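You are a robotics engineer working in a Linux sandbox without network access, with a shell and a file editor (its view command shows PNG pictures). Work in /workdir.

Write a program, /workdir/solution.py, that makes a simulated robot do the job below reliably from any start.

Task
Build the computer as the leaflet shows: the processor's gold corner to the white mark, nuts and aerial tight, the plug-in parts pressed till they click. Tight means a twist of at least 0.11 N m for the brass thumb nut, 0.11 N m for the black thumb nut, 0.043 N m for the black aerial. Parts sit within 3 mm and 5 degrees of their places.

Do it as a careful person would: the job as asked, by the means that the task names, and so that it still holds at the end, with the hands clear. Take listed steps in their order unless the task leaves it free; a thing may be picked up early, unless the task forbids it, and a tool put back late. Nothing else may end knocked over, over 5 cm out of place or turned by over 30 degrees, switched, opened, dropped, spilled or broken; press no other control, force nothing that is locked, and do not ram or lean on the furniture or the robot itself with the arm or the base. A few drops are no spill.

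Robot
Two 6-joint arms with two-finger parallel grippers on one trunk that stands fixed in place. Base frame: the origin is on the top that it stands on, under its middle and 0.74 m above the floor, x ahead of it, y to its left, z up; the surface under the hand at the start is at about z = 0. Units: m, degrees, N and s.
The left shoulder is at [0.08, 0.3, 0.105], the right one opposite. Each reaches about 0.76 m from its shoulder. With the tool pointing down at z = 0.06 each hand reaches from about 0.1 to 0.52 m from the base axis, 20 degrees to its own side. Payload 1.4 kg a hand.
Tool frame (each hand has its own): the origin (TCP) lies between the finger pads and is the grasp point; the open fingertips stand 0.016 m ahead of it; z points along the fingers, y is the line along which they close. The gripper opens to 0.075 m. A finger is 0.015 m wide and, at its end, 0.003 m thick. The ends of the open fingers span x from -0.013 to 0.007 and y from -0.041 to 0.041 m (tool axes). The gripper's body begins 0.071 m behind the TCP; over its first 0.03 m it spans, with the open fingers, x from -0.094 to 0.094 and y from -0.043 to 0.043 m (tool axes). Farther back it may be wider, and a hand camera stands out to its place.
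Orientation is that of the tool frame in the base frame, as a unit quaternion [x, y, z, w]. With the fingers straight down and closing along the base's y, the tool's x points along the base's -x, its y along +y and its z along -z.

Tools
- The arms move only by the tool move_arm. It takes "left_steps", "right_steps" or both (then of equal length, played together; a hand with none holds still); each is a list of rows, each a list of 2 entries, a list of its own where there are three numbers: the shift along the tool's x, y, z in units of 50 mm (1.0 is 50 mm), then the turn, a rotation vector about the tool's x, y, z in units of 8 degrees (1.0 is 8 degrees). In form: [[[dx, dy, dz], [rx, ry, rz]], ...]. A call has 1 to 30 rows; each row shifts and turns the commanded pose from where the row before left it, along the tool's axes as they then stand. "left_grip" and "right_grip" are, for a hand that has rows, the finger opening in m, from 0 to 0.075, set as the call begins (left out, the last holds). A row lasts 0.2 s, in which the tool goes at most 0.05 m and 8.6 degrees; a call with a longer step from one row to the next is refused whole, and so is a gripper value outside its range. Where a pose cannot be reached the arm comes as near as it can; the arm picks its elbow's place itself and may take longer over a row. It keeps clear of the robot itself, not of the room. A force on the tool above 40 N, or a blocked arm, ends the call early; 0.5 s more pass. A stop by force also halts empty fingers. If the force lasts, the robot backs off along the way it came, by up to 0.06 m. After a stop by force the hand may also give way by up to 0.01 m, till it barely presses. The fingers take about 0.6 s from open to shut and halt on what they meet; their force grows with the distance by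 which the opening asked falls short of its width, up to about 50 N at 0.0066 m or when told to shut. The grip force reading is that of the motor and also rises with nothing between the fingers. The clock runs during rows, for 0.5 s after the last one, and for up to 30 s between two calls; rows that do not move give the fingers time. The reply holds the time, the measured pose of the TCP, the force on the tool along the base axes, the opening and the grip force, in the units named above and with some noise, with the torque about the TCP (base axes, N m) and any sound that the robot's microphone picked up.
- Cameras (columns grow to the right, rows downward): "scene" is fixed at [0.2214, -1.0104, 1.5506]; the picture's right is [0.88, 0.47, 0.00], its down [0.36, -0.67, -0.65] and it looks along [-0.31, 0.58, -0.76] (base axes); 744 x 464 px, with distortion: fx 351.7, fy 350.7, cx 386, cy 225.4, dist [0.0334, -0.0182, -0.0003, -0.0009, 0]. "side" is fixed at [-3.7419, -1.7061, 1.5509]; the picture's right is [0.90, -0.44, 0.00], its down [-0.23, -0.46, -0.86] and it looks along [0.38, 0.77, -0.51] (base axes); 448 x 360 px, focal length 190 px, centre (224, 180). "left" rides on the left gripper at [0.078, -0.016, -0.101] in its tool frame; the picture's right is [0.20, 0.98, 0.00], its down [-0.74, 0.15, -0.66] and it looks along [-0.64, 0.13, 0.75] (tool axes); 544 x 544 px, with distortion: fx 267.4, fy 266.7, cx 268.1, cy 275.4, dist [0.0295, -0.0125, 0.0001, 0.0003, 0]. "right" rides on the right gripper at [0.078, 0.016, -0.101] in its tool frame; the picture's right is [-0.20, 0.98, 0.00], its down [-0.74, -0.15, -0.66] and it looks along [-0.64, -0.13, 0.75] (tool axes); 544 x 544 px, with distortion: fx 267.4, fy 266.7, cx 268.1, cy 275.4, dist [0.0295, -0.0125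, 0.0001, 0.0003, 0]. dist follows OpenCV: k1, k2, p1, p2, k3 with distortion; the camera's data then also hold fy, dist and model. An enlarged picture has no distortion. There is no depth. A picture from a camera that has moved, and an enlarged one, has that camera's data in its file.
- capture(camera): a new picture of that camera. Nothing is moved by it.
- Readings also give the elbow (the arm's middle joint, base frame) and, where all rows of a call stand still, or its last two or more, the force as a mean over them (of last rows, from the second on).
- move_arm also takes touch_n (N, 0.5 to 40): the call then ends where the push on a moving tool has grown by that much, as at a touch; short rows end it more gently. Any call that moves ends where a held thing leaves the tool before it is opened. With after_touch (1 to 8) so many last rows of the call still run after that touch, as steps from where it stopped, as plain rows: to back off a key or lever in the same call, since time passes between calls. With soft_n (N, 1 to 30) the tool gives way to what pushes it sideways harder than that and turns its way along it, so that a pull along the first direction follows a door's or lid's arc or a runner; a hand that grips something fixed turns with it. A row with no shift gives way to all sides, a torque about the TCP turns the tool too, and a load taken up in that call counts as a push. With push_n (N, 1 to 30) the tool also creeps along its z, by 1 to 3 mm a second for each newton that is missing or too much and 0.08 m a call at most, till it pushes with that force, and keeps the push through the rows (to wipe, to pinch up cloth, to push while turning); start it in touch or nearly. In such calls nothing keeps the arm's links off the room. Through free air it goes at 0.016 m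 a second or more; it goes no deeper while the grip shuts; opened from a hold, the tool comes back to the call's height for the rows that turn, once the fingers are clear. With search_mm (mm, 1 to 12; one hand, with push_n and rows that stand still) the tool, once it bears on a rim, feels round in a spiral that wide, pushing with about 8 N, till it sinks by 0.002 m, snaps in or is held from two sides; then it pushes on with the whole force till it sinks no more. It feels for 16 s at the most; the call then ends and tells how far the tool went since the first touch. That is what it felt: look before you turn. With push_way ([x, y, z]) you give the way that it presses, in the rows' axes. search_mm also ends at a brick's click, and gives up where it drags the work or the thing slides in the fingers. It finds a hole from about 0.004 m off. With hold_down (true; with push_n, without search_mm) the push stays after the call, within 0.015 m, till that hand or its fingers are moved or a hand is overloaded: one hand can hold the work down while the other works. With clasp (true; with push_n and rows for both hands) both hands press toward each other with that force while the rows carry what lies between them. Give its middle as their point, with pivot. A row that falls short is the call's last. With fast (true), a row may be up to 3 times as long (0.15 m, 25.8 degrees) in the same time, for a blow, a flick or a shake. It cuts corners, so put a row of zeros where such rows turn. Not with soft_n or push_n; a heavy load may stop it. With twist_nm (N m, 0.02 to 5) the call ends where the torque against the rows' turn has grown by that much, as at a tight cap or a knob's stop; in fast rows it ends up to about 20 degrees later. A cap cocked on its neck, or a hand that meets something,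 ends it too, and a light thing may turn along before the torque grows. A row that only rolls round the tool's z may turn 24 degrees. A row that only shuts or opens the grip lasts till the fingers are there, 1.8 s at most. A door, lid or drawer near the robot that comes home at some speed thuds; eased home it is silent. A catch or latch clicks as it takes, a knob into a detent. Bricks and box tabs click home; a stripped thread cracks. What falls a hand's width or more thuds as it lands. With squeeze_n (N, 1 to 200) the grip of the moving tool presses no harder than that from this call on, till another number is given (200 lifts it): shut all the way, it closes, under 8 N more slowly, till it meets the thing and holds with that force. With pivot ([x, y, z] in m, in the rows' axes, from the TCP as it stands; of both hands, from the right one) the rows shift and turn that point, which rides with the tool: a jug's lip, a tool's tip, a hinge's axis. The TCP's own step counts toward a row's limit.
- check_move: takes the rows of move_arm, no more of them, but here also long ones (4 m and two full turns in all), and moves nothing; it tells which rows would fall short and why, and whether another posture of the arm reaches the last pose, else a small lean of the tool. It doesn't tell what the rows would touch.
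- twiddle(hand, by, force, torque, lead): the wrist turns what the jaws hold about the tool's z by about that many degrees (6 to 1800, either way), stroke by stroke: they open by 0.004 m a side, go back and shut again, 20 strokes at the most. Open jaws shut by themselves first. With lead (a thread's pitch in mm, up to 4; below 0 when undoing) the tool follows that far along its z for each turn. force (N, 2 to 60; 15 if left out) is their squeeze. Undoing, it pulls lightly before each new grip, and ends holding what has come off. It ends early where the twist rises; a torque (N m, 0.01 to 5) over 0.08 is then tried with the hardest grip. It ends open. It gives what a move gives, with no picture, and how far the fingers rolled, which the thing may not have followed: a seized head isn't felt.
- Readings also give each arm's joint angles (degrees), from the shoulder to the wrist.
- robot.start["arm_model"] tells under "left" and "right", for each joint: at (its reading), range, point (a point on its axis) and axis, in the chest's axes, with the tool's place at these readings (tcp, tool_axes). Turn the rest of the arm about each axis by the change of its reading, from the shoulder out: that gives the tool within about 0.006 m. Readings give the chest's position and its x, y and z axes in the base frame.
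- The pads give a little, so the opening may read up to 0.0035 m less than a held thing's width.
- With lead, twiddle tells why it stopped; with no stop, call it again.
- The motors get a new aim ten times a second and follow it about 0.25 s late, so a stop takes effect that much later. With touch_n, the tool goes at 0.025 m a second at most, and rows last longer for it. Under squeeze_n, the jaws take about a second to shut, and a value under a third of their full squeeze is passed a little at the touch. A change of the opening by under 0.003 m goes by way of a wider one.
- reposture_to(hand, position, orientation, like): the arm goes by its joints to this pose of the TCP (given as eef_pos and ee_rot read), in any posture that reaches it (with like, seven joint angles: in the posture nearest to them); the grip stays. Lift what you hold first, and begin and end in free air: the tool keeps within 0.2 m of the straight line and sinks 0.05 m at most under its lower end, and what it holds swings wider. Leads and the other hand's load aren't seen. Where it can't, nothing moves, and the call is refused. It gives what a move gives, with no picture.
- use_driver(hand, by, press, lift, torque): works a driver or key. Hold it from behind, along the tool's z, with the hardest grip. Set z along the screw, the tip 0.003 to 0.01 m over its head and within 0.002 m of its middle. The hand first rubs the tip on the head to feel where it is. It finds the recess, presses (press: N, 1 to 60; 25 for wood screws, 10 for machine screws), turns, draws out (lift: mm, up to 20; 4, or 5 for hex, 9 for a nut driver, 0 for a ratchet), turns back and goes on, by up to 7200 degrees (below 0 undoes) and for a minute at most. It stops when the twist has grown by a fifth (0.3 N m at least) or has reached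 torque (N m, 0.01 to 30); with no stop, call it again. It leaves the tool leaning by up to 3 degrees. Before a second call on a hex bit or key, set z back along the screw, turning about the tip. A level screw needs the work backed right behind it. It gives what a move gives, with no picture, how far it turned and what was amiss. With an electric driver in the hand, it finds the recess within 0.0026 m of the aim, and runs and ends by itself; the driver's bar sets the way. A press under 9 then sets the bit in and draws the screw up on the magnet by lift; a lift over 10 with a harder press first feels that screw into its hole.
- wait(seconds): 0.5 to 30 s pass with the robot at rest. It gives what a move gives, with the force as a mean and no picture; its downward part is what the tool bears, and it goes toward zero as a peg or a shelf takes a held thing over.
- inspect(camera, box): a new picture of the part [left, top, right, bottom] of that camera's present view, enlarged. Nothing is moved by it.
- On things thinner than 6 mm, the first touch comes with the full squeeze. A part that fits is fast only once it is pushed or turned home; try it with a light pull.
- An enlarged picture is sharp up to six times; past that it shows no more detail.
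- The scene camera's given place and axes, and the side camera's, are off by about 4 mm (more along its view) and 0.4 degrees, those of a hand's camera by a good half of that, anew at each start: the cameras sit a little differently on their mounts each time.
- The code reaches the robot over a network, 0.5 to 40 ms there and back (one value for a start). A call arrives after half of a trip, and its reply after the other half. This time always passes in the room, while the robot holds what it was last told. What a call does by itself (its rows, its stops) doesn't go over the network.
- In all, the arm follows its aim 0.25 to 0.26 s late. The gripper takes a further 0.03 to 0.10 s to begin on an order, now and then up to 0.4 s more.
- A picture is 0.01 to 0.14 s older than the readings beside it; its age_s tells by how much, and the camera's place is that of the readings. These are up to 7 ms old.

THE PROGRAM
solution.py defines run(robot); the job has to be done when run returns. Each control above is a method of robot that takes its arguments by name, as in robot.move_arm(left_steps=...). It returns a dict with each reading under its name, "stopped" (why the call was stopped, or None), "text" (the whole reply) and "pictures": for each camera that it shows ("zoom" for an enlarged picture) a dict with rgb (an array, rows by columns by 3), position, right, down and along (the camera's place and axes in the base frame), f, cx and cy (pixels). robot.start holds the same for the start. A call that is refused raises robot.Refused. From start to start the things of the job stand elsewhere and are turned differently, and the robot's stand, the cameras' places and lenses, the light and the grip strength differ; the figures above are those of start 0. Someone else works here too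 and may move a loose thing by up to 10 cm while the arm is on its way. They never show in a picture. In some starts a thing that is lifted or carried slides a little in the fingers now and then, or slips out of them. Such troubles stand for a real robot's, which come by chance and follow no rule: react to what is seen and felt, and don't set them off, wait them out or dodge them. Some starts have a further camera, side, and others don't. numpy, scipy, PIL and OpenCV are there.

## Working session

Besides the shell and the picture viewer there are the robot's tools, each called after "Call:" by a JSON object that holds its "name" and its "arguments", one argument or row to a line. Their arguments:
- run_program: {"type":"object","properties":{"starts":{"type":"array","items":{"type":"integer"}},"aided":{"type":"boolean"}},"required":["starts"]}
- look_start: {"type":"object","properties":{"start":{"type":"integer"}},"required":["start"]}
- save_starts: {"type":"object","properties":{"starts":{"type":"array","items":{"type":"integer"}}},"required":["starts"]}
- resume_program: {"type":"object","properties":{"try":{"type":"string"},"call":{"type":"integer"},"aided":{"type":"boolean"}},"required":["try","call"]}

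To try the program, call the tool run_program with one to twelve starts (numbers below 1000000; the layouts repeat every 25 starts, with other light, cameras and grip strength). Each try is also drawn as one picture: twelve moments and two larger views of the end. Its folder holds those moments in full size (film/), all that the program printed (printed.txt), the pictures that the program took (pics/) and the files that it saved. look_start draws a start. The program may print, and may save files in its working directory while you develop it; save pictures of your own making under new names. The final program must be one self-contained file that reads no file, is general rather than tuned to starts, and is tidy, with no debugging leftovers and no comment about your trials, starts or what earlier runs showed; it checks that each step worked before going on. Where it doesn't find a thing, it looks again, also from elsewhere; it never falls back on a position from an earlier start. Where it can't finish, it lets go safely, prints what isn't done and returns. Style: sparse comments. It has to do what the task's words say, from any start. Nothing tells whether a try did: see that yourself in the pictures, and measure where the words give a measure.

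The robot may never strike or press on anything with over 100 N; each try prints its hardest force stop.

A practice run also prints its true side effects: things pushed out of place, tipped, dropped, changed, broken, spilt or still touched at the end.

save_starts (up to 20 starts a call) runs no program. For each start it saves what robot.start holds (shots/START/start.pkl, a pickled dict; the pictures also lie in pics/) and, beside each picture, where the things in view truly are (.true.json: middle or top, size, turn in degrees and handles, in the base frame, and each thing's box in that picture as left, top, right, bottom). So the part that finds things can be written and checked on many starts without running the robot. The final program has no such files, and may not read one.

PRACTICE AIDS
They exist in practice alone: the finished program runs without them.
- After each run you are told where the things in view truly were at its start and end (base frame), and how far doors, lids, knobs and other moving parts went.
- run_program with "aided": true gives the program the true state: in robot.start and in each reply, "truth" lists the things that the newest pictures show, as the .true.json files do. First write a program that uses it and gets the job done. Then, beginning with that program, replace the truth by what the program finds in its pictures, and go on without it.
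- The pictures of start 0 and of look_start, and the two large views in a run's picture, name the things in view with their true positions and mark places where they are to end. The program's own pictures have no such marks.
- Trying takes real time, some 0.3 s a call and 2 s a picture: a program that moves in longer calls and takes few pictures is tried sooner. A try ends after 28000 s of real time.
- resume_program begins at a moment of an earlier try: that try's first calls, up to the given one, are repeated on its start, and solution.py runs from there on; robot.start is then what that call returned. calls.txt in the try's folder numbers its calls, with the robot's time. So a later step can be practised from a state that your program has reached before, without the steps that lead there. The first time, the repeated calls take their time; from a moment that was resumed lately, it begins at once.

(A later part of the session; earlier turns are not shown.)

```bash
cd /workdir && cat src/a_geo.py src/b_shape.py src/c_things.py
```

```text
"""Builds the spare PC of the leaflet with two arms, guided by the hand cameras."""
import contextlib
import dataclasses
import functools
import itertools

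import cv2
import numpy as np
from scipy.spatial.transform import Rotation

MM = 0.001
DEG = np.pi / 180
UP = np.array([0.0, 0.0, 1.0])
DOWN = np.diag([-1.0, 1.0, -1.0])
PINCH = np.array([0.0, 0.0, 0.008])


# ---------------------------------------------------------------- poses

def rot(vector):
    return cv2.Rodrigues(np.asarray(vector, float))[0]


def rotvec(matrix):
    return Rotation.from_matrix(matrix[:3, :3]).as_rotvec()


def pose(position=(0, 0, 0), rotation=None):
    result = np.eye(4)
    result[:3, 3] = position
    if rotation is not None:
        result[:3, :3] = rotation
    return result


def at(x=0.0, y=0.0, z=0.0, yaw=0.0):
    """A pose from millimetres and degrees."""
    return pose(np.array([x, y, z]) * MM, rot(UP * yaw * DEG))


def raised(t, height):
    return at(z=height) @ t


def hand_pose(x, y, z, yaw, lean=0.0):
    """The tool with the middle of its fingertips at x, y, z, leaning its camera's side down."""
    return at(x, y, z, yaw) @ pose(rotation=rot([0, -lean * DEG, 0]) @ DOWN) @ pose(-PINCH)


def inv(t):
    return pose(-t[:3, :3].T @ t[:3, 3], t[:3, :3].T)


def apply(t, points):
    return np.asarray(points) @ t[:3, :3].T + t[:3, 3]


def nudged(t, twist):
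    """The pose t, shifted and turned in its own axes."""
    return t @ pose(twist[:3], rot(twist[3:]))


def twist_between(a, b):
    step = inv(a) @ b
    return np.r_[step[:3, 3], rotvec(step)]


def yaw_of(t):
    return np.arctan2(-t[0, 1], t[1, 1]) / DEG


def wrap(angle, period=360.0):
    return (angle + period / 2) % period - period / 2


def unit(v):
    return v / np.maximum(np.linalg.norm(v, axis=-1, keepdims=True), 1e-12)


def spread(x, y, z, roll, pitch, yaw):
    """The information matrix of a pose known to so many millimetres and degrees."""
    return np.diag(np.r_[np.array([x, y, z]) * MM, np.array([roll, pitch, yaw]) * DEG] ** -2.0)


def about(centre, place, info):
    """An information matrix that is given in the pose centre's axes, for a thing at place."""
    turn, shift = (inv(centre) @ place)[:3, :3], (inv(centre) @ place)[:3, 3]
    carried = np.block([[turn, np.cross(shift, turn.T).T], [np.zeros((3, 3)), turn]])
    return carried.T @ info @ carried


# ---------------------------------------------------------------- shapes

class Shape:
    """Edges and solids of a rigid thing, given in millimetres in its own frame."""

    def __init__(self, spacing=2.0):
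        self.spacing = spacing
        self.points = np.zeros((0, 3))
        self.tangents = np.zeros((0, 3))
        self.radii = np.zeros(0)
        self.boxes = []
        self.rods = []
        self.paint = []

    def add(self, points, tangents, radii=0.0):
        self.points = np.vstack([self.points, points * MM])
        self.tangents = np.vstack([self.tangents, np.broadcast_to(unit(tangents), points.shape)])
        self.radii = np.r_[self.radii, np.broadcast_to(radii, len(points)) * MM]
        return self

    def fractions(self, length):
        count = max(2, int(length / self.spacing + 0.37))
        return (np.arange(count) + 0.5) / count

    def line(self, a, b):
        a, b = np.array(a, float), np.array(b, float)
        return self.add(a + np.outer(self.fractions(np.linalg.norm(b - a)), b - a), b - a)

    def loop(self, corners):
        for a, b in zip(corners, corners[1:] + corners[:1]):
            self.line(a, b)
        return self

    def rect(self, x, y, dx, dy, z):
        return self.loop([(x + i * dx / 2, y + j * dy / 2, z) for i, j in ((-1, -1), (1, -1), (1, 1), (-1, 1))])

    def circle(self, x, y, radius, z):
        angle = 2 * np.pi * self.fractions(max(2 * np.pi * radius, 12 * self.spacing))
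        c, s = np.cos(angle), np.sin(angle)
        return self.add(np.c_[x + radius * c, y + radius * s, z + 0 * c], np.c_[-s, c, 0 * c])

    def solid(self, x, y, dx, dy, z0, z1):
        self.boxes.append(np.array([[x - dx / 2, y - dy / 2, z0], [x + dx / 2, y + dy / 2, z1]]) * MM)
        return self

    def cage(self, x, y, dx, dy, z0, z1):
        self.rect(x, y, dx, dy, z0).rect(x, y, dx, dy, z1)
        if z1 - z0 > 3:
            for cx in (x - dx / 2, x + dx / 2):
                for cy in (y - dy / 2, y + dy / 2):
                    self.line((cx, cy, z0), (cx, cy, z1))
        return self

    def box(self, *extent):
        return self.cage(*extent).solid(*extent)

    def well(self, x, y, dx, dy, wall, z0, z1):
        """Four walls round an opening of dx by dy."""
        self.cage(x, y, dx + 2 * wall, dy + 2 * wall, z0, z1).rect(x, y, dx, dy, z1)
        for side in (-0.5, 0.5):
            self.solid(x + side * (dx + wall), y, wall, dy + 2 * wall, z0, z1)
            self.solid(x, y + side * (dy + wall), dx + 2 * wall, wall, z0, z1)
        return self

    def flanks(self, x, y, r0, r1, z0, z1):
        part = self.fractions(z1 - z0)
        for side in (-1, 1):
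            self.add(np.c_[x + 0 * part, y + 0 * part, z0 + (z1 - z0) * part], UP, side * (r0 + (r1 - r0) * part))
        self.rods.append(np.array([x, y, min(r0, r1), z0, z1]) * MM)
        return self

    def rod(self, x, y, radius, z0, z1):
        return self.flanks(x, y, radius, radius, z0, z1).circle(x, y, radius, z0).circle(x, y, radius, z1)

    def painted(self, colour, x, y, dx, dy, z):
        """A level patch that is warm in colour (yellow to red), plain or dark."""
        grid = np.mgrid[-0.5:0.5:5j, -0.5:0.5:5j].reshape(2, -1).T * (dx, dy) + (x, y)
        self.paint.append((colour, np.c_[grid, np.full(len(grid), z)] * MM))
        return self

    def edges(self, eye):
        """Edge points as seen from eye, where the flanks of round things are outlines."""
        flat = (eye - self.points) * [1, 1, 0]
        toward = unit(flat)
        sine = np.clip(self.radii / np.maximum(np.linalg.norm(flat, axis=1), 1e-9), -1, 1)[:, None]
        return self.points + self.radii[:, None] * (toward * sine + np.cross(UP, toward) * np.sqrt(1 - sine ** 2))

    def hides(self, eye, points, margin):
        """Which points lie behind the solids, these being grown by margin."""
        ray = points - eye
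        ray[np.abs(ray) < 1e-9] = 1e-9
        hidden = np.zeros(len(points), bool)
        for low, high in self.boxes:
            a, b = (low - margin - eye) / ray, (high + margin - eye) / ray
            hidden |= np.minimum(a, b).max(1).clip(0) < np.minimum(np.maximum(a, b).min(1), 1)
        length = (ray[:, :2] ** 2).sum(1)
        for x, y, radius, z0, z1 in self.rods:
            start = eye[:2] - (x, y)
            middle = -(ray[:, :2] @ start) / length
            half = np.sqrt(np.maximum(middle ** 2 - (start @ start - (radius + margin) ** 2) / length, 0))
            a, b = (z0 - margin - eye[2]) / ray[:, 2], (z1 + margin - eye[2]) / ray[:, 2]
            hidden |= np.maximum(middle - half, np.minimum(a, b)).clip(0) < np.minimum(middle + half, np.maximum(a, b)).clip(None, 1)
        return hidden

    def distance(self, points):
        """How far the nearest of the points is from the solids."""
        nearest = 1.0
        for low, high in self.boxes:
            nearest = min(nearest, gap(np.maximum(low - points, points - high)))
        for x, y, radius, z0, z1 in self.rods:
            aside = np.hypot(points[:, 0] - x, points[:, 1] - y) - radius
            nearest = min(nearest, gap(np.c_[aside, np.maximum(z0 - points[:, 2], points[:, 2] - z1)]))
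        return nearest


def gap(outside):
    return float((np.linalg.norm(outside.clip(0), axis=1) + outside.max(1).clip(None, 0)).min())


class Thing:
    """A rigid thing that rests on its base: another thing, a hand, or with None the table."""

    def __init__(self, name, shape, height=0.0, weight=0.0, base=None, local=None):
        self.name, self.shape, self.height, self.weight = name, shape, height, weight
        self.base, self.local = base, local

    @property
    def place(self):
        if self.base is None:
            return self.local
        return None if self.base.place is None else self.base.place @ self.local

    def put(self, place, base=None):
        self.base, self.local = base, place if base is None else inv(base.place) @ place


def clearance(points, things):
    """The gap in millimetres between the points and the things, up to 30."""
    nearest = 30 * MM
    for thing in things:
        local = apply(inv(thing.place), points)
        low, high = thing.shape.points.min(0), thing.shape.points.max(0)
        local = local[np.all((local > low - nearest) & (local < high + nearest), axis=1)]
        if len(local):
            nearest = min(nearest, max(thing.shape.distance(local), 0))
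    return nearest / MM


# ---------------------------------------------------------------- the things

def finger_shape(opening):
    """The outline of the fingers as their own camera sees it, in the tool frame."""
    shape = Shape(1.5)
    for side in (-1, 1):
        for chain in (((6.8, 2.67, 15.25), (7.33, 7.32, -13), (8.4, 19.44, -45)),
                      ((6.8, 0.25, 15.25), (-5.96, 0.25, 14.9), (-26.74, 0.25, -13), (-43.1, 1.73, -30))):
            corners = [(x, side * (opening / MM / 2 + y), z) for x, y, z in chain]
            for a, b in zip(corners, corners[1:]):
                shape.line(a, b)
    return shape


def finger_blocks(opening):
    """Convex pieces of both fingers, each as its eight corners in the tool frame."""
    sections = ((15.5, -6, 7, 2.8), (-13, -27, 7.5, 7.5), (-45, -58, 9, 20), (-70, -82, 10, 30))
    rings = [[np.array([(x, side * (opening / MM / 2 + y), z) for x in (back, front) for y in (0, thick)]) * MM
              for z, back, front, thick in sections] for side in (-1, 1)]
    return [np.vstack(pair) for ring in rings for pair in zip(ring, ring[1:])]


@functools.lru_cache
def hand_points(opening):
    """Points all over the hand and its camera, in the tool frame."""
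    def fill(corners, counts):
        weights = [np.c_[1 - part, part] for part in map(lambda n: np.linspace(0, 1, n), counts)]
        return np.einsum("ai,bj,ck,ijkd->abcd", *weights, corners.reshape(2, 2, 2, 3)).reshape(-1, 3)

    points = [fill(block, (10, 7, 2)) for block in finger_blocks(opening)]
    for xs, ys, zs in (((-45, 12), (-45, 45), (-71, -100)), ((-90, -45), (-30, 30), (-71, -130)),
                       ((72, 100), (-30, 30), (-97, -125))):
        points.append(fill(np.array([(x, y, z) for x in xs for y in ys for z in zs]) * MM, (7, 9, 3)))
    return np.vstack(points)


BOARD_HOLES = ((-77, 77), (77, -77), (77, 77), (-60, -77))


def fixture_shape():
    """The robot's own pole and the feet of its arms."""
    shape = Shape(20).rod(0, 0, 52, 0, 500)
    for y in (-300, 300):
        shape.rod(60, y, 50, 0, 145).box(20, y, 100, 180, 0, 55)
    return shape


def support_shape(part):
    """The block or rest on which a part lies."""
    side = min(np.ptp(part.shape.points[:, 0]) / MM + 24, 150)
    return Shape(20).box(0, 0, side, side, 0, part.height - 2)


def frame_shape():
    shape = Shape(3).rect(0, 0, 200, 300, 0).solid(0, 0, 199, 299, -6, -0.3).painted("plain", 0, 50, 100, 100, 0)
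    for x in (-80, -42):
        shape.well(x, -98, 13.3, 73.8, 1.45, 0, 23.3)
    shape.cage(42, -98, 100.6, 60.6, 0, 10.5)
    for side in (-1, 1):
        shape.solid(42 + side * 49.3, -98, 2, 60.6, 0, 10.5).solid(42, -98 + side * 29.3, 100.6, 2, 0, 10.5)
    shape.spacing = 1.5
    for (x, y), top in zip(BOARD_HOLES, (25, 25, 16, 16)):
        shape.rod(x, y + 55, 4.3, 0, 9.5).flanks(x, y + 55, 1.9, 1.9, 9.5, top)
    return shape


def board_shape():
    shape = Shape(2.5).rect(0, 0, 170, 170, 0).solid(0, 0, 170, 170, -1.6, 0)
    for x, y in BOARD_HOLES:
        shape.circle(x, y, 2.75, 0)
    for x, y, dx, dy in ((-40, 71, 12, 12), (-18, 71, 14, 8), (-50, -12, 10, 10), (30, -12, 16, 8), (0, -73, 40, 8)):
        shape.rect(x, y, dx + 0.5, dy + 0.5, 0.6)
    shape.loop([(-34.2, 62.2, 0), (-19.7, 62.2, 0), (-34.2, 47.7, 0)])
    shape.box(0, 28, 43.8, 43.8, 0, 5.3).rect(0, 28, 32.3, 32.3, 5.4).painted("warm", 0, 28, 26, 26, 5.4)
    for x in (-43, 43):
        shape.rod(x, 28, 3.4, 0, 37).flanks(x, 28, 1.9, 1.9, 37, 52)
    for y in (-30, -55):
        shape.box(3.2, y, 138, 8.4, 0, 6)
    shape.box(-76, 8, 8.35, 46.8, 0, 9.15).box(72, 16, 23.7, 61.4, 0, 23.5).box(72, 30, 11.2, 18.7, 23.5, 32.8)
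    for k in range(5):
        shape.circle(4 + 9 * k, 74, 2.73, 7.5)
    return shape.flanks(72, -2, 2.75, 2.75, 27, 33)


def processor_shape():
    shape = Shape(1.2).rect(0, 0, 37.9, 38, 1).solid(0, 0, 37.9, 38, 0, 1).rect(0, 0, 35.65, 35.2, 4).solid(0, 0, 35.65, 35.2, 0, 4)
    shape.line((-2.5, 17.6, 4), (-17.33, 2.77, 4))
    return shape.painted("warm", -13.5, 13.5, 5, 5, 4).painted("plain", 5, -5, 20, 20, 4)


def sink_shape():
    shape = Shape(1.5).box(0, 0, 56, 56.3, 2, 32).painted("plain", 0, 0, 50, 50, 32)
    for x in (-1, 1):
        shape.rect(x * 40.5, 0, 24.8, 21.3, 32).solid(x * 40.5, 0, 24.8, 21.3, 28, 32).circle(x * 43, 0, 3, 32)
        for y in (-1, 1):
            shape.flanks(x * 23.5, y * 23.5, 1.7, 1.7, 33, 38)
    return shape


def fan_shape():
    shape = Shape(1.5).box(0, 0, 55.7, 55.7, 0, 15).circle(0, 0, 26, 15).circle(0, 0, 10.4, 15)
    for x in (-23.4, 23.4):
        shape.circle(x, -23.4, 2.2, 15).circle(x, 23.4, 2.2, 15)
    return shape.painted("plain", 0, 0, 50, 50, 15)


def supply_shape():
    shape = Shape(2).box(0, 0, 94.5, 54.5, 0, 45).rect(-26, 0, 29, 42.5, 45)
    return shape.circle(20.1, 0, 21.15, 45).circle(20.1, 0, 21.75, 45).painted("warm", -26, 0, 22, 34, 45).painted("plain", 20, 0, 40, 40, 45)


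def nut_shape(colour):
    shape = Shape(0.8).rod(0, 0, 10.6, 5, 15).circle(0, 0, 2.3, 15)
    return shape.painted(colour, 0, 0, 12, 12, 15)


def stand_shape():
    shape = Shape(2.5).rect(0, 0, 170, 170, 8).solid(0, 0, 170, 170, 0, 8).painted("warm", -79, 0, 5, 156, 8)
    for y in (66, 30):
        shape.well(0, y, 135, 8.5, 3.56, 8, 26.4)
    for x in (24, 66):
        shape.well(x, -38, 11.6, 72.1, 3.56, 8, 24.4)
    return shape.well(-64, -12, 6.6, 13.9, 3.56, 8, 16.5).well(-16, -38, 3, 42, 3.56, 8, 16.6)


def memory_shape():
    return Shape(1.5).box(0, 0, 128, 6.2, 6, 34).box(0, 0, 133.3, 1.4, 0, 31)


def disk_shape():
    shape = Shape(2).box(0, 0, 9.65, 70, 0, 100).line((-4.83, -27, 71.4), (-4.83, 27, 71.4))
    return shape.loop([(-4.83, -27, 41.4), (-4.83, 27, 41.4), (-4.83, 27, 91.4), (-4.83, -27, 91.4)])


def card_shape():
    shape = Shape(2).box(0, 0, 1.6, 92, 10, 62).box(-4.85, 0, 8.1, 34, 28, 60)
    return shape.box(-7.25, 38, 12.9, 20, 22, 38).box(-7.25, 38, 12.9, 20, 42, 58)


def stick_shape():
    return Shape(1).box(0, 0, 7.6, 17, 12.2, 51.7).box(0, 0, 4.5, 12, 0, 12.2)


def aerial_shape():
    shape = Shape(1.5).rod(0, 0, 7.2, 0, 18)
    for k in range(4):
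        shape.flanks(0, 0, 6.6 - 0.71 * k, 5.89 - 0.71 * k, 18 + 19.25 * k, 37.25 + 19.25 * k)
    return shape
```

```bash
cd /workdir && cat src/d_vision.py src/e_chain.py
```

```text
# ---------------------------------------------------------------- vision

NOISE = 1.5
SCATTER = np.vstack([np.zeros(6), np.random.default_rng(0).normal(size=(199, 6))])


class View:
    """One picture, freed of distortion, with the camera's pose."""

    def __init__(self, picture, camera):
        self.camera, self.arm, self.joints = camera, None, None
        self.focal = np.array([picture["f"], picture.get("fy", picture["f"])], float)
        self.centre = np.array([picture["cx"], picture["cy"]], float)
        self.rgb = np.ascontiguousarray(picture["rgb"])
        if "dist" in picture:
            matrix = np.array([[self.focal[0], 0, self.centre[0]], [0, self.focal[1], self.centre[1]], [0, 0, 1]])
            maps = cv2.initUndistortRectifyMap(matrix, np.asarray(picture["dist"], float), None, matrix,
                                               self.rgb.shape[1::-1], cv2.CV_32FC1)
            self.rgb = cv2.remap(self.rgb, *maps, cv2.INTER_CUBIC, borderMode=cv2.BORDER_REPLICATE)
        self.image = cv2.GaussianBlur(self.rgb.astype(np.float32), (0, 0), 0.7)
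        self.clear = np.zeros(self.rgb.shape[:2], np.uint8)
        self.clear[4:-4, 4:-4] = 1

    def mask_hand(self, mount, opening):
        hand = np.zeros_like(self.clear)
        for block in finger_blocks(opening):
            cv2.fillConvexPoly(hand, cv2.convexHull(self.pixels(apply(inv(mount), block)).astype(np.int32)), 1)
        hand[max(0, int(self.centre[1] + 0.36 * self.focal[1])):] = 1
        size = 2 * int(3 + self.focal[0] / 200) + 1
        self.clear[cv2.dilate(hand, cv2.getStructuringElement(cv2.MORPH_ELLIPSE, (size, size))) > 0] = 0

    def pixels(self, local):
        return local[..., :2] / np.maximum(local[..., 2:], 0.005) * self.focal + self.centre

    def project(self, points):
        return self.pixels(apply(inv(self.camera), points))

    def shows(self, pixels):
        x = np.clip(pixels[..., 0], 0, self.clear.shape[1] - 1).astype(int)
        y = np.clip(pixels[..., 1], 0, self.clear.shape[0] - 1).astype(int)
        return self.clear[y, x] > 0

    def on_level(self, pixels, height):
        """Where the pixels' rays meet a level plane."""
        pixels = np.atleast_2d(pixels)
        rays = np.c_[(pixels - self.centre) / self.focal, np.ones(len(pixels))] @ self.camera[:3, :3].T
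        return self.camera[:3, 3] + rays * (height - self.camera[2, 3]) / np.minimum(rays[:, 2:], -1e-3)

    def outline(self, shape, place, others=()):
        """The shape's edge points that are in sight, with their tangents, in its own frame."""
        eye = (inv(place) @ self.camera)[:3, 3]
        points = shape.edges(eye)
        keep = np.flatnonzero(self.shows(self.project(apply(place, points))))
        keep = keep[~shape.hides(eye, points[keep], -0.04 * MM)]
        for other in others:
            into = inv(other.place) @ place
            keep = keep[~other.shape.hides(apply(into, eye), apply(into, points[keep]), 0.4 * MM)]
        return points[keep], shape.tangents[keep]

    def detail(self, shape, place, others):
        """How wholly and how steeply the view shows a thing, from 0 to 1."""
        eye = (inv(place) @ self.camera)[:3, 3]
        facing = np.sum(~shape.hides(eye, shape.edges(eye), -0.04 * MM))
        return (len(self.outline(shape, place, others)[0]) / max(facing, 1)) ** 2 * unit(eye)[2]

    def normals(self, place, points, tangents):
        pixels = self.project(apply(place, points))
        along = unit(self.project(apply(place, points + tangents * 1e-4)) - pixels)
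        return pixels, along[:, ::-1] * [-1, 1]

    def steps(self, pixels, normals, reach, count=6):
        """The strongest steps in colour along each normal: their offsets and weights."""
        offsets = np.arange(-reach - 2, reach + 3)
        grid = pixels[:, None] + offsets[:, None] * normals[:, None]
        along = (normals[:, ::-1] * [-1, 1])[:, None]
        profile = sum(cv2.remap(self.image, (grid + k * along).astype(np.float32), None, cv2.INTER_LINEAR,
                                borderMode=cv2.BORDER_REPLICATE) for k in (-3, -1.5, 0, 1.5, 3)) / 5
        slope = np.linalg.norm(profile[:, 2:] - profile[:, :-2], axis=2)
        before, here, after = slope[:, :-2], slope[:, 1:-1], slope[:, 2:]
        contrast = here / (6 + 0.05 * profile[:, 2:-2].mean(2))
        weight = np.where((here > before) & (here >= after), np.clip(contrast - 0.6, 0, None), 0)
        weight = weight / (weight + 1) * here / (cv2.dilate(here, np.ones((1, 7))) + 1e-6)
        where = offsets[2:-2] + 0.5 * (before - after) / np.minimum(before + after - 2 * here, -1e-6)
        best = np.argsort(-weight, axis=1)[:, :count]
        weight = np.take_along_axis(weight, best, 1)
        return np.where(weight > 0, np.take_along_axis(where, best, 1), 0), weight

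    def jacobian(self, place, points, normals):
        """How the edge points move along their normals as the thing is nudged."""
        into = inv(self.camera) @ place
        local = apply(into, points)
        flat = normals * self.focal / local[:, 2:]
        pull = np.c_[flat, -(flat * local[:, :2]).sum(1) / local[:, 2]] @ into[:3, :3]
        return np.c_[pull, np.cross(points, pull)]


class Fit:
    """A fitted pose with its information matrix; share of the edge points were found, merit more than by chance."""

    def __init__(self, place, info=np.zeros((6, 6)), share=0.0, merit=0.0):
        self.place, self.info, self.share, self.merit, self.view = place, info, share, merit, None


def match(offsets, weights, moved, width):
    """Each edge point's likely offset among its candidates, and the trust in it."""
    likely = weights * np.exp(-0.5 * ((offsets - moved[..., None]) / width[:, None]).astype(np.float32).clip(-8, 8) ** 2)
    total = likely.sum(-1)
    return (likely * offsets).sum(-1) / (total + 1e-12), total / (total + 0.15)


def anneal(edges, prior, back, twists, shrinks):
    """Draws each of the twists toward the edges under ever narrower gates; returns them, the best first."""
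    offsets, weights, jacobian, span = edges
    for shrink in shrinks:
        aim, trust = match(offsets, weights, twists @ jacobian.T, np.maximum(span * shrink, 0.8))
        weighted = jacobian.T * trust[:, None] / NOISE ** 2
        twists = np.linalg.solve(weighted @ jacobian + prior, weighted @ aim[..., None] + (prior @ back)[:, None])[..., 0]
    cost = ((twists - back) @ prior * (twists - back)).sum(1)
    return twists[np.argsort(cost / 250 - trust.mean(1))]


def fit_edges(views, shape, place, prior, reach, others=(), anchor=None):
    """Moves a shape from place onto the edges in the views, looking up to reach (mm) aside."""
    anchor = place if anchor is None else anchor
    for scale in (1.0, 0.3, 0.0):
        parts = []
        for view in views:
            points, tangents = view.outline(shape, place, others)
            if len(points) > 3:
                pixels, normals = view.normals(place, points, tangents)
                depth = np.median(apply(inv(view.camera) @ place, points)[:, 2])
                span = float(np.clip(scale * reach * MM * view.focal[0] / depth, 2.5, 60))
                parts.append((*view.steps(pixels, normals, int(span) + 2), view.jacobian(place, points, normals),
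                              np.full(len(points), span)))
        if not parts:
            return Fit(place)
        edges = offsets, weights, jacobian, span = [np.concatenate(part) for part in zip(*parts)]
        back, twists = twist_between(place, anchor), np.zeros((1, 6))
        if scale:
            scaled = jacobian / span[:, None]
            twists = SCATTER[:int(200 * scale)] @ np.linalg.inv(np.linalg.cholesky(prior + 9 * scaled.T @ scaled / len(span)))
            some = [part[::1 + len(span) // 150] for part in edges]
            twists = anneal(some, prior, back, twists, (0.2, 0.15, 0.1))[:16]
        twist = anneal(edges, prior, back, twists, (0.1, 0.07, 0.05, 0.04, 0.03))[0]
        place = nudged(place, twist)
    trust = match(offsets, weights, jacobian @ twist + np.array([[0], [-3.2], [3.2]]), np.full(len(span), 0.8))[1]
    found = np.mean(trust > 0.4, axis=1)
    return Fit(place, (jacobian.T * trust[0]) @ jacobian / NOISE ** 2, found[0], found[0] - 0.4 * (found[1] + found[2]))


def is_warm(colours):
    return colours[..., 0] > 1.3 * colours[..., 2] + 4


def colour_share(view, shape, place):
    """How much of the shape's worst patch has the colour that it should."""
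    worst = 1.0
    for colour, points in shape.paint:
        pixels = view.project(apply(place, points))
        pixels = pixels[view.shows(pixels) & ~shape.hides((inv(place) @ view.camera)[:3, 3], points, -0.1 * MM)].astype(int)
        seen = view.image[pixels[:, 1], pixels[:, 0]]
        bright = is_warm(seen) | (seen[:, 0] > 215)
        if len(seen):
            worst = min(worst, {"warm": bright, "plain": ~is_warm(seen), "dark": ~bright}[colour].mean())
    return worst


def evidence(views, height, corner, cell, size):
    """Maps of a level plane: the strength of edges in eight directions, then the warm colour."""
    maps = np.zeros((9, *size), np.float32)
    for view in views:
        into, drop = inv(view.camera), view.camera[2, 3] - height
        plane = np.c_[into[:3, 1] * cell / 2, into[:3, 0] * cell / 2, apply(into, np.r_[corner - cell / 4, height])]
        warp = np.array([[view.focal[0], 0, view.centre[0]], [0, view.focal[1], view.centre[1]], [0, 0, 1]]) @ plane
        blurred = cv2.GaussianBlur(view.image, (0, 0), 0.2 * cell * view.focal[0] / max(drop, 0.05))
        flat = cv2.warpPerspective(np.dstack([blurred, view.clear.astype(np.float32)]), warp, (2 * size[1], 2 * size[0]),
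                                   flags=cv2.INTER_LINEAR | cv2.WARP_INVERSE_MAP)
        flat = cv2.resize(flat, size[::-1], interpolation=cv2.INTER_AREA)
        x, y = np.ogrid[:size[0], :size[1]]
        x, y = corner[0] + x * cell - view.camera[0, 3], corner[1] + y * cell - view.camera[1, 3]
        steep = (np.hypot(x, y) < 1.8 * drop) & (x * view.camera[0, 2] + y * view.camera[1, 2] > drop * view.camera[2, 2])
        usable = cv2.erode(((flat[..., 3] > 0.99) & steep).astype(np.uint8), None)
        dx, dy = (cv2.Sobel(flat[..., :3], -1, *order, scale=0.25) for order in ((0, 1), (1, 0)))
        xx, yy, xy = (dx * dx).sum(2), (dy * dy).sum(2), (dx * dy).sum(2)
        strength = usable * np.clip(np.sqrt(xx + yy) / (6 + 0.05 * flat[..., :3].mean(2)) - 0.5, 0, 1) / (xx + yy + 1e-6)
        for k in range(8):
            facing = (yy - xx) * np.cos(k * np.pi / 4) - 2 * xy * np.sin(k * np.pi / 4)
            maps[k] = np.maximum(maps[k], strength * (1.6 * facing - 0.5 * (xx + yy)))
        maps[8] = np.maximum(maps[8], usable * is_warm(flat))
    maps = np.array([cv2.dilate(layer, None) * 0.7 + layer * 0.3 for layer in maps.clip(0, 1)])
    maps[:8] -= 0.7 * cv2.blur(maps[:8].mean(0), (15, 15))
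    return maps


def candidates(views, shape, height, area, count, taken):
    """Upright poses in the area at which the shape agrees best with the views, and their grain in millimetres."""
    radius = np.linalg.norm(shape.points[:, :2], axis=1).max()
    cell = max(radius / 25, 1.2 * MM)
    keep = np.flatnonzero((np.abs(shape.tangents[:, 2]) < 0.1) & ~shape.hides(9 * UP, shape.points, -0.01 * MM))
    keep = keep[np.unique(np.round(shape.points[keep] / cell / 2.5), axis=0, return_index=True)[1]]
    warm = np.vstack([np.zeros((0, 3))] + [patch[::3] for colour, patch in shape.paint if colour == "warm"])
    points = np.vstack([shape.points[keep], warm])
    angles = np.arctan2(shape.tangents[keep, 1], shape.tangents[keep, 0]) / DEG
    levels = np.round(points[:, 2] / cell)
    common = sorted(set(levels), key=lambda level: -np.sum(levels == level))[:2]
    chosen = np.flatnonzero(np.isin(levels, common))
    chosen = chosen[np.linspace(0, len(chosen) - 1, min(len(chosen), 100)).astype(int)]
    rim = int(radius / cell) + 2
    corner, inner = area[0] - rim * cell, np.ceil((area[1] - area[0]) / cell).astype(int)
    maps = {level: evidence(views, height + points[levels == level, 2].mean(), corner, cell, tuple(inner + 2 * rim))
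            for level in common}
    free = np.ones(inner, np.float32)
    for thing in taken:
        cells = (apply(thing.place, thing.shape.points)[:, :2] - area[0]) / cell
        cv2.fillConvexPoly(free, cv2.convexHull(cells[:, ::-1].astype(np.int32)), 0)
    peaks = []
    for yaw in range(0, 360 if radius > 15 * MM else 1, 5):
        cells = np.round(points @ rot(UP * yaw * DEG).T / cell).astype(int) + rim
        ways = np.r_[np.round((angles + yaw) / 22.5) % 8, np.full(len(warm), 8)].astype(int)
        score = np.zeros(inner, np.float32)
        for (i, j, _), way, level in zip(cells[chosen], ways[chosen], levels[chosen]):
            score += maps[level][way, i:i + inner[0], j:j + inner[1]]
        score *= free
        for _ in range(count):
            i, j = np.unravel_index(score.argmax(), score.shape)
            peaks.append((score[i, j], area[0] + np.array([i, j]) * cell, yaw))
            score[max(i - 5, 0):i + 6, max(j - 5, 0):j + 6] = 0
    best = []
    for _, spot, yaw in sorted(peaks, key=lambda peak: -peak[0]):
        if len(best) < count and all(np.linalg.norm(spot - other) > 4 * cell or abs(wrap(yaw - angle)) > 20 for other, angle in best):
            best.append((spot, yaw))
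    return [at(*spot / MM, height / MM, yaw) for spot, yaw in best], cell / MM


# ---------------------------------------------------------------- kinematics

MOVING_JOINTS = [0, 1, 3, 4, 5, 6]
STIFFNESS = np.array([80.0, 80.0, 80.0, 10.0, 10.0, 10.0])


class Chain:
    """One arm's joints, as the robot describes them."""

    def __init__(self, model, chest):
        self.home = np.array(model["at"])[MOVING_JOINTS] * DEG
        self.limits = np.array(model["range"])[MOVING_JOINTS] * DEG
        self.points = np.array(model["point"])[MOVING_JOINTS] + chest
        self.axes = unit(np.array(model["axis"])[MOVING_JOINTS])
        self.tool = pose(np.array(model["tcp"]) + chest, Rotation.from_matrix(np.array(model["tool_axes"]).T).as_matrix())

    def links(self, joints):
        """The tool's pose, and each joint's axis and point."""
        moved, axes, points = np.eye(4), [], []
        for axis, point, angle in zip(self.axes, self.points, joints - self.home):
            axes.append(moved[:3, :3] @ axis)
            points.append(apply(moved, point))
            turn = rot(axis * angle)
            moved = moved @ pose(point - turn @ point, turn)
        return moved @ self.tool, np.array(axes), np.array(points)

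    def forward(self, joints):
        return self.links(joints)[0]

    def jacobian(self, joints):
        tool, axes, points = self.links(joints)
        return np.vstack([np.cross(axes, tool[:3, 3] - points).T, axes.T])

    def inverse(self, target, seed=None):
        joints = self.home.copy() if seed is None else seed.copy()
        for _ in range(30):
            tool, axes, points = self.links(joints)
            error = np.r_[target[:3, 3] - tool[:3, 3], cv2.Rodrigues(target[:3, :3] @ tool[:3, :3].T)[0].ravel()]
            if np.abs(error).max() < 2e-5:
                return wrap(joints, 2 * np.pi)
            jacobian = np.vstack([np.cross(axes, tool[:3, 3] - points).T, axes.T])
            step = jacobian.T @ np.linalg.solve(jacobian @ jacobian.T + 1e-6 * np.eye(6), error)
            joints = joints + step * min(1, 0.3 / np.abs(step).max())
        return None

    def margin(self, joints):
        """Degrees to the nearest joint limit or to a stretched elbow."""
        return min((joints - self.limits[:, 0]).min(), (self.limits[:, 1] - joints).min(), (joints[2] - 26 * DEG) / 2) / DEG


class Calibration:
    """Learns from sights of still things how the true tool pose differs from the motors' readings."""

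    DOUBT = np.r_[np.array([0.5, 0.5, 0.5, 1.8, 1.8, 1.8, 0.3, 0.3, 0.1, 0.2, 0.2]) * DEG, np.full(3, 1.5 * MM)]
    SAG = np.r_[np.array([0, 0.4, 0.3, -0.6, 0, 0, 0, -1.0, 0, 0, 0]) * DEG, np.zeros(3)]
    PLAY = np.linalg.inv(spread(0.5, 0.5, 0.5, 0.17, 0.17, 0.17))

    def __init__(self, chain):
        self.chain = chain
        self.errors = self.SAG.copy()
        self.origin = np.eye(4)
        self.base = self.base_for(self.errors)
        self.marks = {}
        self.sights = []

    def base_for(self, errors):
        tilt = rot(errors[6:9])
        at_home = self.chain.forward(self.chain.home + errors[:6])[:3, 3]
        return self.origin @ pose(self.chain.tool[:3, 3] - tilt @ at_home + errors[11:], tilt)

    def flange(self):
        return pose(rotation=rot([*self.errors[9:11], 0]))

    def tool(self, joints):
        return self.base @ self.chain.forward(joints + self.errors[:6]) @ self.flange()

    def joints(self, tool, seed=None):
        found = self.chain.inverse(inv(self.base) @ tool @ inv(self.flange()), seed)
        return None if found is None else found - self.errors[:6]

    def add(self, name, place, prior, joints, seen, info):
        """Takes in that the thing near place was seen at this pose in the tool frame."""
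        self.marks.setdefault(name, [place, place, prior])
        self.sights.append((name, joints, seen, np.linalg.inv(info + spread(20, 20, 20, 5, 5, 5))))
        for _ in range(2):
            self.improve()

    def agree(self, name, place):
        """Takes over the other arm's idea of where a thing stands."""
        self.origin = place @ inv(self.marks[name][0]) @ self.origin
        self.marks[name][:2] = place, place
        self.base = self.base_for(self.errors)

    def improve(self):
        count, names = len(self.errors), list(self.marks)
        normal, pull = np.zeros((count + 6 * len(names),) * 2), np.zeros(count + 6 * len(names))
        normal[:count, :count] = np.diag(self.DOUBT ** -2)
        pull[:count] = (self.SAG - self.errors) / self.DOUBT ** 2
        spans = {name: slice(count + 6 * k, count + 6 * k + 6) for k, name in enumerate(names)}
        for name, (place, anchor, prior) in self.marks.items():
            normal[spans[name], spans[name]] = prior
            pull[spans[name]] = prior @ twist_between(place, anchor)
        at_home = self.chain.jacobian(self.chain.home)[:3]
        for name, joints, seen, doubt in self.sights:
            place, tool = self.marks[name][0], self.tool(joints)
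            measured = place @ inv(seen)
            miss = np.r_[measured[:3, 3] - tool[:3, 3], rotvec(measured[:3, :3] @ tool[:3, :3].T)]
            carried = np.block([[place[:3, :3], np.cross(place[:3, :3].T, tool[:3, 3] - place[:3, 3]).T],
                                [np.zeros((3, 3)), place[:3, :3]]])
            slope = np.zeros((6, len(pull)))
            slope[:, :6] = self.chain.jacobian(joints)
            slope[:3, :6] -= at_home
            slope[:, 6:9] = np.vstack([np.cross(np.eye(3), tool[:3, 3] - self.chain.tool[:3, 3]).T, np.eye(3)])
            slope[3:, 9:11] = tool[:3, :2]
            slope[:3, 11:count] = np.eye(3)
            slope[:, spans[name]] = -carried
            weight = np.linalg.inv(carried @ doubt @ carried.T + self.PLAY)
            weight /= 1 + miss @ weight @ miss / 100
            normal += slope.T @ weight @ slope
            pull += slope.T @ weight @ miss
        step = np.linalg.solve(normal, pull)
        self.errors = self.errors + step[:count]
        self.base = self.base_for(self.errors)
        for name, mark in self.marks.items():
            mark[0] = nudged(mark[0], step[spans[name]])
```

```bash
cd /workdir && cat src/f_arm.py src/g_scene.py
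```

```text
# ---------------------------------------------------------------- arms

SLACK = np.array([0.6, 0.6, 0.08]) * DEG
DRAG = 1.0


class Trouble(Exception):
    """A step did not go as it should."""


class Arm:
    def __init__(self, robot, side, things):
        self.robot, self.side, self.things = robot, side, things
        self.outward = 1 if side == "left" else -1
        self.chain = Chain(robot.start["arm_model"][side], np.array(robot.start["chest position"]))
        self.calibration = Calibration(self.chain)
        self.shift = np.eye(4)
        self.trim = np.zeros(6)
        self.heard = ""
        self.parked = False
        self.absorb(robot.start)
        self.command = self.joints.copy()
        picture = robot.start["pictures"][side]
        axes = Rotation.from_matrix(np.array([picture["right"], picture["down"], picture["along"]]).T)
        self.mount = inv(self.chain.forward(self.joints)) @ pose(picture["position"], axes.as_matrix())
        self.lens = View(picture, np.eye(4))

    def absorb(self, reply):
        reading = pose(reply[f"{self.side}_eef_pos"], Rotation.from_quat(reply[f"{self.side}_ee_rot"]).as_matrix())
        rounded = np.array(reply[f"{self.side}_joint angles"])[MOVING_JOINTS] * DEG
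        exact = self.chain.inverse(reading, rounded)
        self.joints = rounded if exact is None else exact
        self.opening = reply[f"{self.side}_opening"]
        self.force = np.array(reply[f"{self.side}_contact_force"])
        self.torque = np.array(reply[f"{self.side}_ft_torque"])
        self.heard += reply.get("text", "")
        self.refresh()

    def refresh(self):
        self.place = self.shift @ self.calibration.tool(self.joints)

    def load(self):
        return [thing for thing in self.things if thing.base is self]

    def surroundings(self, *without):
        return [thing for thing in self.things if thing.place is not None and thing.base is not self and thing not in without]

    def solve(self, tool, seed=None):
        joints = self.calibration.joints(inv(self.shift) @ tool, seed)
        return joints if joints is not None and self.chain.margin(joints) > 0 else None

    def eased(self, tool):
        """Joint angles for a pose, with the tool leaning outward as far as that takes."""
        axis = unit(np.cross(tool[:3, 3] - self.chain.points[0], UP))
        for lean in range(0, 75, 3):
            joints = self.solve(pose(tool[:3, 3], rot(axis * lean * DEG) @ tool[:3, :3]))
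            if joints is not None and self.chain.margin(joints) > 1.5:
                return joints
        return None

    def between(self, stations, pace, swing=7):
        """Joint angles through the stations, at most pace millimetres and swing degrees a row."""
        path = []
        for a, b in zip(stations, stations[1:]):
            speed = max(np.linalg.norm(self.chain.jacobian(joints)[:3] @ (b - a)) for joints in (a, (a + b) / 2, b))
            turn = max(np.linalg.norm(self.chain.jacobian(joints)[3:] @ (b - a)) for joints in (a, b))
            count = int(max(speed / MM / pace, turn / DEG / swing, np.abs(b - a).max() / DEG / (1.3 * swing))) + 1
            path += [a + (b - a) * (k + 1) / count for k in range(count)]
        return path

    def rows(self, path):
        poses = [self.chain.forward(joints) for joints in [self.command, *path]]
        steps = [twist_between(a, b) for a, b in zip(poses, poses[1:])]
        return {f"{self.side}_steps": [[(step[:3] / 0.05).round(6).tolist(), (step[3:] / DEG / 8).round(6).tolist()] for step in steps]}

    def allows(self, stations):
        """Whether the arm stays clear of the robot itself on its way through the stations."""
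        path = self.between([self.command, *stations], 40, 20)
        path = path[::-1 - len(path) // 30][::-1]
        return "would meet" not in self.robot.check_move(**self.rows(path))["text"]

    def send(self, stations, pace=30, rest=2, grip=None, **options):
        """Commands the joints through the stations."""
        path = self.between([self.command, *stations], pace, 21 if options.get("fast") else 7)
        path += [[self.command, *stations][-1]] * rest
        if grip is not None:
            options[f"{self.side}_grip"] = float(np.clip(grip * MM, 0, 0.075))
        while path:
            reply = self.robot.move_arm(**self.rows(path[:30]), **options)
            self.command, path = path[:30][-1], path[30:]
            self.absorb(reply)
            if reply["stopped"] or "out of reach" in reply["text"]:
                self.regain()
                path[:1] = self.between([self.command, *path[:1]], pace)
            for part in self.load():
                if self.opening < 3 * MM:
                    part.base = part.local = None
                    raise Trouble(f"the {part.name} slipped out of the fingers")
            if reply["stopped"] and (self.load() or "left the tool" not in reply["stopped"]):
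                raise Trouble(f"the {self.side} arm was stopped")

    def regain(self):
        """Makes the commanded pose known again after a stop."""
        self.command, reading = self.joints, self.chain.forward(self.joints)
        with contextlib.suppress(self.robot.Refused):
            self.absorb(self.robot.reposture_to(hand=self.side, position=reading[:3, 3].tolist(),
                                                orientation=Rotation.from_matrix(reading[:3, :3]).as_quat().tolist(),
                                                like=np.insert(self.joints / DEG, 2, 0).tolist()))

    def go(self, *tools, **options):
        """Moves in straight lines through the poses."""
        stations, last = [], self.shift @ self.calibration.tool(self.command - self.trim)
        for tool in tools:
            step = twist_between(last, tool)
            count = int(max(np.linalg.norm(step[:3]) / (10 * MM), np.linalg.norm(step[3:]) / (6.8 * DEG))) + 1
            for k in range(count):
                stations.append(self.solve(nudged(last, step * (k + 1) / count), (stations or [self.command])[-1]))
                if stations[-1] is None:
                    raise Trouble(f"the {self.side} arm cannot reach that far")
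            last = tool
        self.send([joints + self.trim for joints in stations], **options)

    def grip(self, opening, **options):
        self.send([], rest=5, grip=opening, **options)

    def climb(self, joints, height, straight=False):
        """Joint angles on the way up to a height, which unless straight bends away from the arm's own foot."""
        tool, stations = self.shift @ self.calibration.tool(joints), [joints]
        start, outward = tool[2, 3] / MM, (tool[:2, 3] - self.chain.points[0, :2]) / MM
        if start < height:
            for level in np.linspace(start, height, int((height - start) / 20) + 2)[1:]:
                aside = 0 if straight else np.clip(2 * (level - max(start, 60)), 0, max(190 - np.linalg.norm(outward), 0))
                stations.append(self.eased(at(*unit(outward) * aside, level - start) @ tool))
        return [station for station in stations if station is not None]

    def travel(self, tool, grip=None):
        """Goes up, over whatever is in the way, and down to the pose."""
        self.shift = np.eye(4)
        self.refresh()
        goal = self.solve(tool)
        goal = self.eased(tool) if goal is None else goal
        if goal is None:
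            raise Trouble(f"the {self.side} arm cannot reach that far")
        points = np.vstack([hand_points(0.075)[::3], *(apply(part.local, part.shape.points) for part in self.load())])
        for height in (90, 120, 150, 180, 220, 260):
            up, down = self.climb(self.joints, height), self.climb(goal, height)
            swept = np.vstack([apply(self.calibration.tool(joints), points) for joints in self.between([up[-1], down[-1]], 20)])
            if (swept[:, 2].min() > 60 * MM and clearance(swept, self.surroundings()) > 22
                    and self.allows([*up, down[-1]])):
                break
        self.trim = self.sag(goal) + self.strain(goal, -DRAG, PINCH)
        self.parked = False
        legs = [(up[1:], 0, None), (down[::-1], 3, grip)] if grip and up[1:] else [(up[1:] + down[::-1], 3, grip)]
        for stations, rest, opening in legs:
            self.send([joints + self.trim for joints in stations], rest=rest, grip=opening)

    def strain(self, joints, force, point):
        """The offsets of the joints' commands that exert an upward force at a point in the tool's axes."""
        lever = self.chain.forward(joints)[:3, :3] @ point
        return self.chain.jacobian(joints).T @ np.r_[UP, np.cross(lever, UP)] * force / STIFFNESS

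    def sag(self, joints):
        return sum((self.strain(joints, part.weight, part.local[:3, 3]) for part in self.load()), np.zeros(6))

    def steer(self, tool, point, free=True):
        """Trims the command so that a point in the tool's axes comes to rest where it would with the tool at this pose."""
        miss = apply(tool, point) - apply(self.place, point)
        turn = rotvec(tool[:3, :3] @ self.place[:3, :3].T)
        turn = (turn - turn.clip(-SLACK, SLACK)) * [free, free, 1]
        wanted = np.r_[miss.clip(-4 * MM, 4 * MM) * [1, 1, 0.8 * free] - np.cross(turn, self.place[:3, :3] @ point), turn]
        self.trim = (self.trim + 0.7 * np.linalg.solve(self.chain.jacobian(self.joints), wanted)).clip(-5 * DEG, 5 * DEG)
        return miss / MM

    def settle(self, tool, point, heights, free=True):
        """Comes down to a pose in small steps, which keeps the joints' friction on one side; returns the last miss."""
        for height in heights:
            self.go(raised(tool, height), pace=6, rest=1)
            miss = self.steer(raised(tool, height), point, free)
            note("  settle", height, -miss, -rotvec(tool[:3, :3] @ self.place[:3, :3].T) / DEG, self.force)
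            if not free and miss[2] < -2:
                break
        return miss

    def arrive(self, tool, point, tolerance):
        """Comes to rest at a pose, as nearly as it can; returns the miss."""
        miss = self.settle(tool, point, [0])
        for _ in range(7):
            if np.abs(miss).max() < tolerance:
                break
            if miss[2] > tolerance:
                self.go(raised(tool, 7), pace=6, rest=0)
            miss = self.settle(tool, point, [0])
        return np.abs(miss).max()

    def above(self, tool, point):
        return (apply(self.place, point) - apply(tool, point))[2] / MM

    def press(self, tool, point, force):
        """Pushes straight down at a point in the tool's axes; returns how far that stays above its place."""
        joints = self.solve(raised(tool, self.above(tool, point)), self.joints)
        self.send([joints + self.trim + self.strain(joints, -force, point)], pace=4, rest=1)
        note("  press", force, (apply(self.place, point) - apply(tool, point)) / MM, -rotvec(tool[:3, :3] @ self.place[:3, :3].T) / DEG, self.force)
        return self.above(tool, point)

    def look(self, points=None, box=None):
        """A view from the hand's camera, enlarged round the points if any are given."""
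        camera = self.place @ self.mount
        if points is not None:
            size = len(self.lens.rgb)
            pixels = self.lens.pixels(apply(inv(camera), points)).clip(0, size)
            half = np.clip(np.ptp(pixels, axis=0).max() / 2 + 25, 60, size / 2)
            middle = np.clip((pixels.min(0) + pixels.max(0)) / 2, half, size - half)
            box = np.r_[middle - half, middle + half].round().tolist() if half < 0.4 * size else None
        if box is None:
            view = View(self.robot.capture(camera=self.side)["pictures"][self.side], camera)
        else:
            view = View(self.robot.inspect(camera=self.side, box=box)["pictures"]["zoom"], camera)
        view.mask_hand(self.mount, self.opening)
        view.arm, view.joints = self, self.joints
        return view

    def learn(self, view, thing, fit):
        """Improves the calibration by a sight of a thing that stands level and still."""
        level = at(*fit.place[:2, 3] / MM, thing.height, yaw_of(fit.place))
        self.calibration.add(thing.name, level, spread(30, 30, 1, 0.1, 0.1, 10), view.joints,
                             self.mount @ inv(view.camera) @ fit.place, fit.info)
        self.refresh()

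    def calibrate_mount(self):
        self.grip(60)
        view = View(self.robot.inspect(camera=self.side, box=[170, 190, 370, 390])["pictures"]["zoom"], np.eye(4))
        fit = fit_edges([view], finger_shape(self.opening), inv(self.mount), spread(2, 2, 2, 0.25, 0.25, 0.25), 7)
        if fit.share > 0.4:
            self.mount = inv(fit.place)

    def viewpoint(self, point, distance, yaw, lean):
        """The tool's pose that puts a point in the part of the picture which the fingers leave free."""
        tool = hand_pose(0, 0, 0, yaw, lean)
        for _ in range(3):
            tool[:3, 3] = point - tool[:3, :3] @ apply(self.mount, unit(np.array([0, -0.5, 1])) * distance * MM)
            joints = self.eased(tool)
            tool = tool if joints is None else self.shift @ self.calibration.tool(joints)
        return tool

    def radius(self, point):
        return np.linalg.norm((point - self.chain.points[0])[:2]) / MM

    def bearing(self, point):
        return np.arctan2(*(point - self.chain.points[0])[1::-1]) / DEG

    def polar(self, radius, bearing, height, lean=0, twist=0):
        return pose(self.chain.points[0] * [1, 1, 0], rot(UP * bearing * DEG)) @ hand_pose(radius, 0, height, twist, lean)

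    def park(self):
        if not self.parked:
            self.travel(self.polar(200, 40 * self.outward, 200, 12))
        self.parked = True


# ---------------------------------------------------------------- finding things

TABLE = np.array([[0.03, -0.62], [0.58, 0.62]])
SCAN = ((260, 25, 200), (160, 45, 145), (160, -15, 145), (160, -70, 145), (260, -5, 200), (260, -45, 200))
LEVEL = spread(20, 20, 1.5, 0.3, 0.3, 10)


class Scene:
    """What stands where."""

    def __init__(self, robot):
        self.frame = Thing("frame", frame_shape(), 8)
        self.stand = Thing("parts stand", stand_shape())
        self.board = Thing("main board", board_shape(), 23.6, 2.5)
        self.processor = Thing("processor", processor_shape(), 16)
        self.sink = Thing("heat sink", sink_shape(), weight=1.0)
        self.fan = Thing("fan", fan_shape())
        self.supply = Thing("power supply", supply_shape(), weight=3.5)
        self.brass = [Thing("brass nut", nut_shape("warm")) for _ in range(2)]
        self.black = [Thing("black nut", nut_shape("dark")) for _ in range(2)]
        self.memory = [Thing("memory stick", memory_shape(), base=self.stand, local=at(0, y, 8)) for y in (66, 30)]
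        self.disks = [Thing("disk", disk_shape(), weight=1.0, base=self.stand, local=at(x, -38, 8)) for x in (24, 66)]
        self.card = Thing("network card", card_shape(), base=self.stand, local=at(-16, -38, 8) @ pose(rotation=rot([0, -3 * DEG, 0])))
        self.stick = Thing("boot stick", stick_shape(), base=self.stand, local=at(-64, -12, 8))
        self.aerial = Thing("aerial", aerial_shape(), base=self.stand, local=at(-64, -62, 8))
        self.fixture = Thing("robot", fixture_shape(), local=np.eye(4))
        self.things = [self.frame, self.stand, self.board, self.processor, self.sink, self.fan, self.supply, *self.brass,
                       *self.black, *self.memory, *self.disks, self.card, self.stick, self.aerial, self.fixture]
        self.left, self.right = (Arm(robot, side, self.things) for side in ("left", "right"))

    def around(self, thing):
        return [other for other in self.things if other is not thing and other.place is not None
                and np.linalg.norm(other.place[:3, 3] - thing.place[:3, 3]) < 0.25]

    def fit(self, views, thing, prior, reach, anchor=None):
        return fit_edges(views, thing.shape, thing.place, prior, reach, self.around(thing), anchor)

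    def detail(self, view, thing):
        return view.detail(thing.shape, thing.place, [other for other in self.around(thing) if other.base is not thing])

    def search(self, views, thing, area=TABLE, prior=LEVEL, count=12):
        """The best fit of a thing that stands anywhere in the area, if there is a good one."""
        before, best = (thing.base, thing.local), None
        taken = [other for other in self.things if other is not thing and other.base is None and other.place is not None
                 and other.shape.paint]
        places, grain = candidates(views, thing.shape, thing.height * MM, area, count, taken)
        for place in places:
            thing.put(place)
            for view in sorted(views, key=lambda view: -self.detail(view, thing))[:2]:
                thing.put(place)
                fit = self.fit([view], thing, prior, 4 * grain)
                thing.put(fit.place)
                fit.view = view
                if (fit.merit > (best.merit if best else 0.38) and self.detail(view, thing) > 0.35
                        and colour_share(view, thing.shape, fit.place) > 0.45):
                    best = fit
        thing.base, thing.local = before
        return best

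    def find_frame(self, arm, view):
        """Finds the frame in a view whose tilt is not yet known."""
        camera = view.camera
        for tilt in sorted(np.mgrid[-6:7:3, -6:7:3].reshape(2, -1).T, key=np.linalg.norm):
            view.camera = pose(camera[:3, 3], rot(np.r_[tilt, 0] * DEG) @ camera[:3, :3])
            fit = self.search([view], self.frame, prior=spread(30, 30, 15, 3, 3, 10), count=3)
            if fit and fit.share > 0.75:
                arm.learn(view, self.frame, fit)
                return True
        return False

    def calibrate(self, arm):
        """Looks round the table, and at the frame from several sides; returns the views of the table."""
        arm.travel(arm.polar(260, 0, 200))
        arm.calibrate_mount()
        views = self.scan(arm)
        if not self.find_frame(arm, views[-1]):
            arm.travel(arm.polar(220, -40 * arm.outward, 210))
            if not self.find_frame(arm, arm.look()):
                raise Trouble("the frame is not to be seen")
        for x, y, twist, lean in ((-40, -40, 0, 25), (-40, -30, 70, 0), (-40, -30, -70, 0), (-60, 10, 20, 5)):
            self.frame.put(arm.calibration.marks[self.frame.name][0])
            point = apply(self.frame.place, np.array([x, y + 30 * arm.outward, 0]) * MM)
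            arm.travel(arm.viewpoint(point, 240, arm.bearing(point) + twist, lean))
            view = arm.look()
            fit = self.fit([view], self.frame, spread(10, 10, 5, 2, 2, 3), 15)
            if fit.share > 0.7:
                arm.learn(view, self.frame, fit)
        arm.park()
        return views

    def scan(self, arm, turn=0):
        views = []
        for radius, bearing, height in SCAN:
            arm.travel(arm.polar(radius, (bearing + turn) * arm.outward, height), grip=75)
            views.append(arm.look())
        return views

    def survey(self):
        views = self.calibrate(self.left) + self.calibrate(self.right)
        self.left.calibration.agree(self.frame.name, self.frame.place)
        for thing in (self.board, self.stand, self.supply, self.sink, self.fan, self.processor, *self.brass, *self.black):
            for view in views:
                view.camera = view.arm.calibration.tool(view.joints) @ view.arm.mount
            large = thing in (self.board, self.stand)
            fit = self.search(views, thing, prior=spread(20, 20, 5, 1, 1, 10) if large else LEVEL)
            if fit:
                thing.put(fit.place)
                if large:
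                    fit.view.arm.learn(fit.view, thing, fit)
                    thing.put(fit.view.arm.calibration.marks[thing.name][0])
            note("found", thing.name, fit and fit.merit, fit and tp(thing.place))
        for nuts in (self.brass, self.black):
            nuts.sort(key=lambda nut: 0 if nut.place is None else -self.right.radius(nut.place[:3, 3]))

    def find(self, arm, thing):
        """Looks for a thing that is not where it was: nearby from several sides, then all over the table."""
        point = (arm if thing.place is None else thing).place[:3, 3] * [1, 1, 0]
        thing.base = thing.local = None

        def looks():
            for twist, ahead in ((0, 0), (45, -50), (-45, -50), (0, 70)):
                aim = arm.polar(np.clip(arm.radius(point) + ahead, 150, 400), arm.bearing(point), 0)[:3, 3]
                arm.travel(arm.viewpoint(aim, 290, arm.bearing(point) + twist, 0), grip=75)
                yield [arm.look()]
            for turn in (0, 12):
                yield self.scan(arm, turn)

        for views in looks():
            fit = self.search(views, thing)
            note("find", thing.name, fit and fit.merit, fit and tp(fit.place))
            if fit and (fit.merit > 0.55 or len(views) > 1):
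                return thing.put(fit.place)
        raise Trouble(f"the {thing.name} is not to be seen")
```

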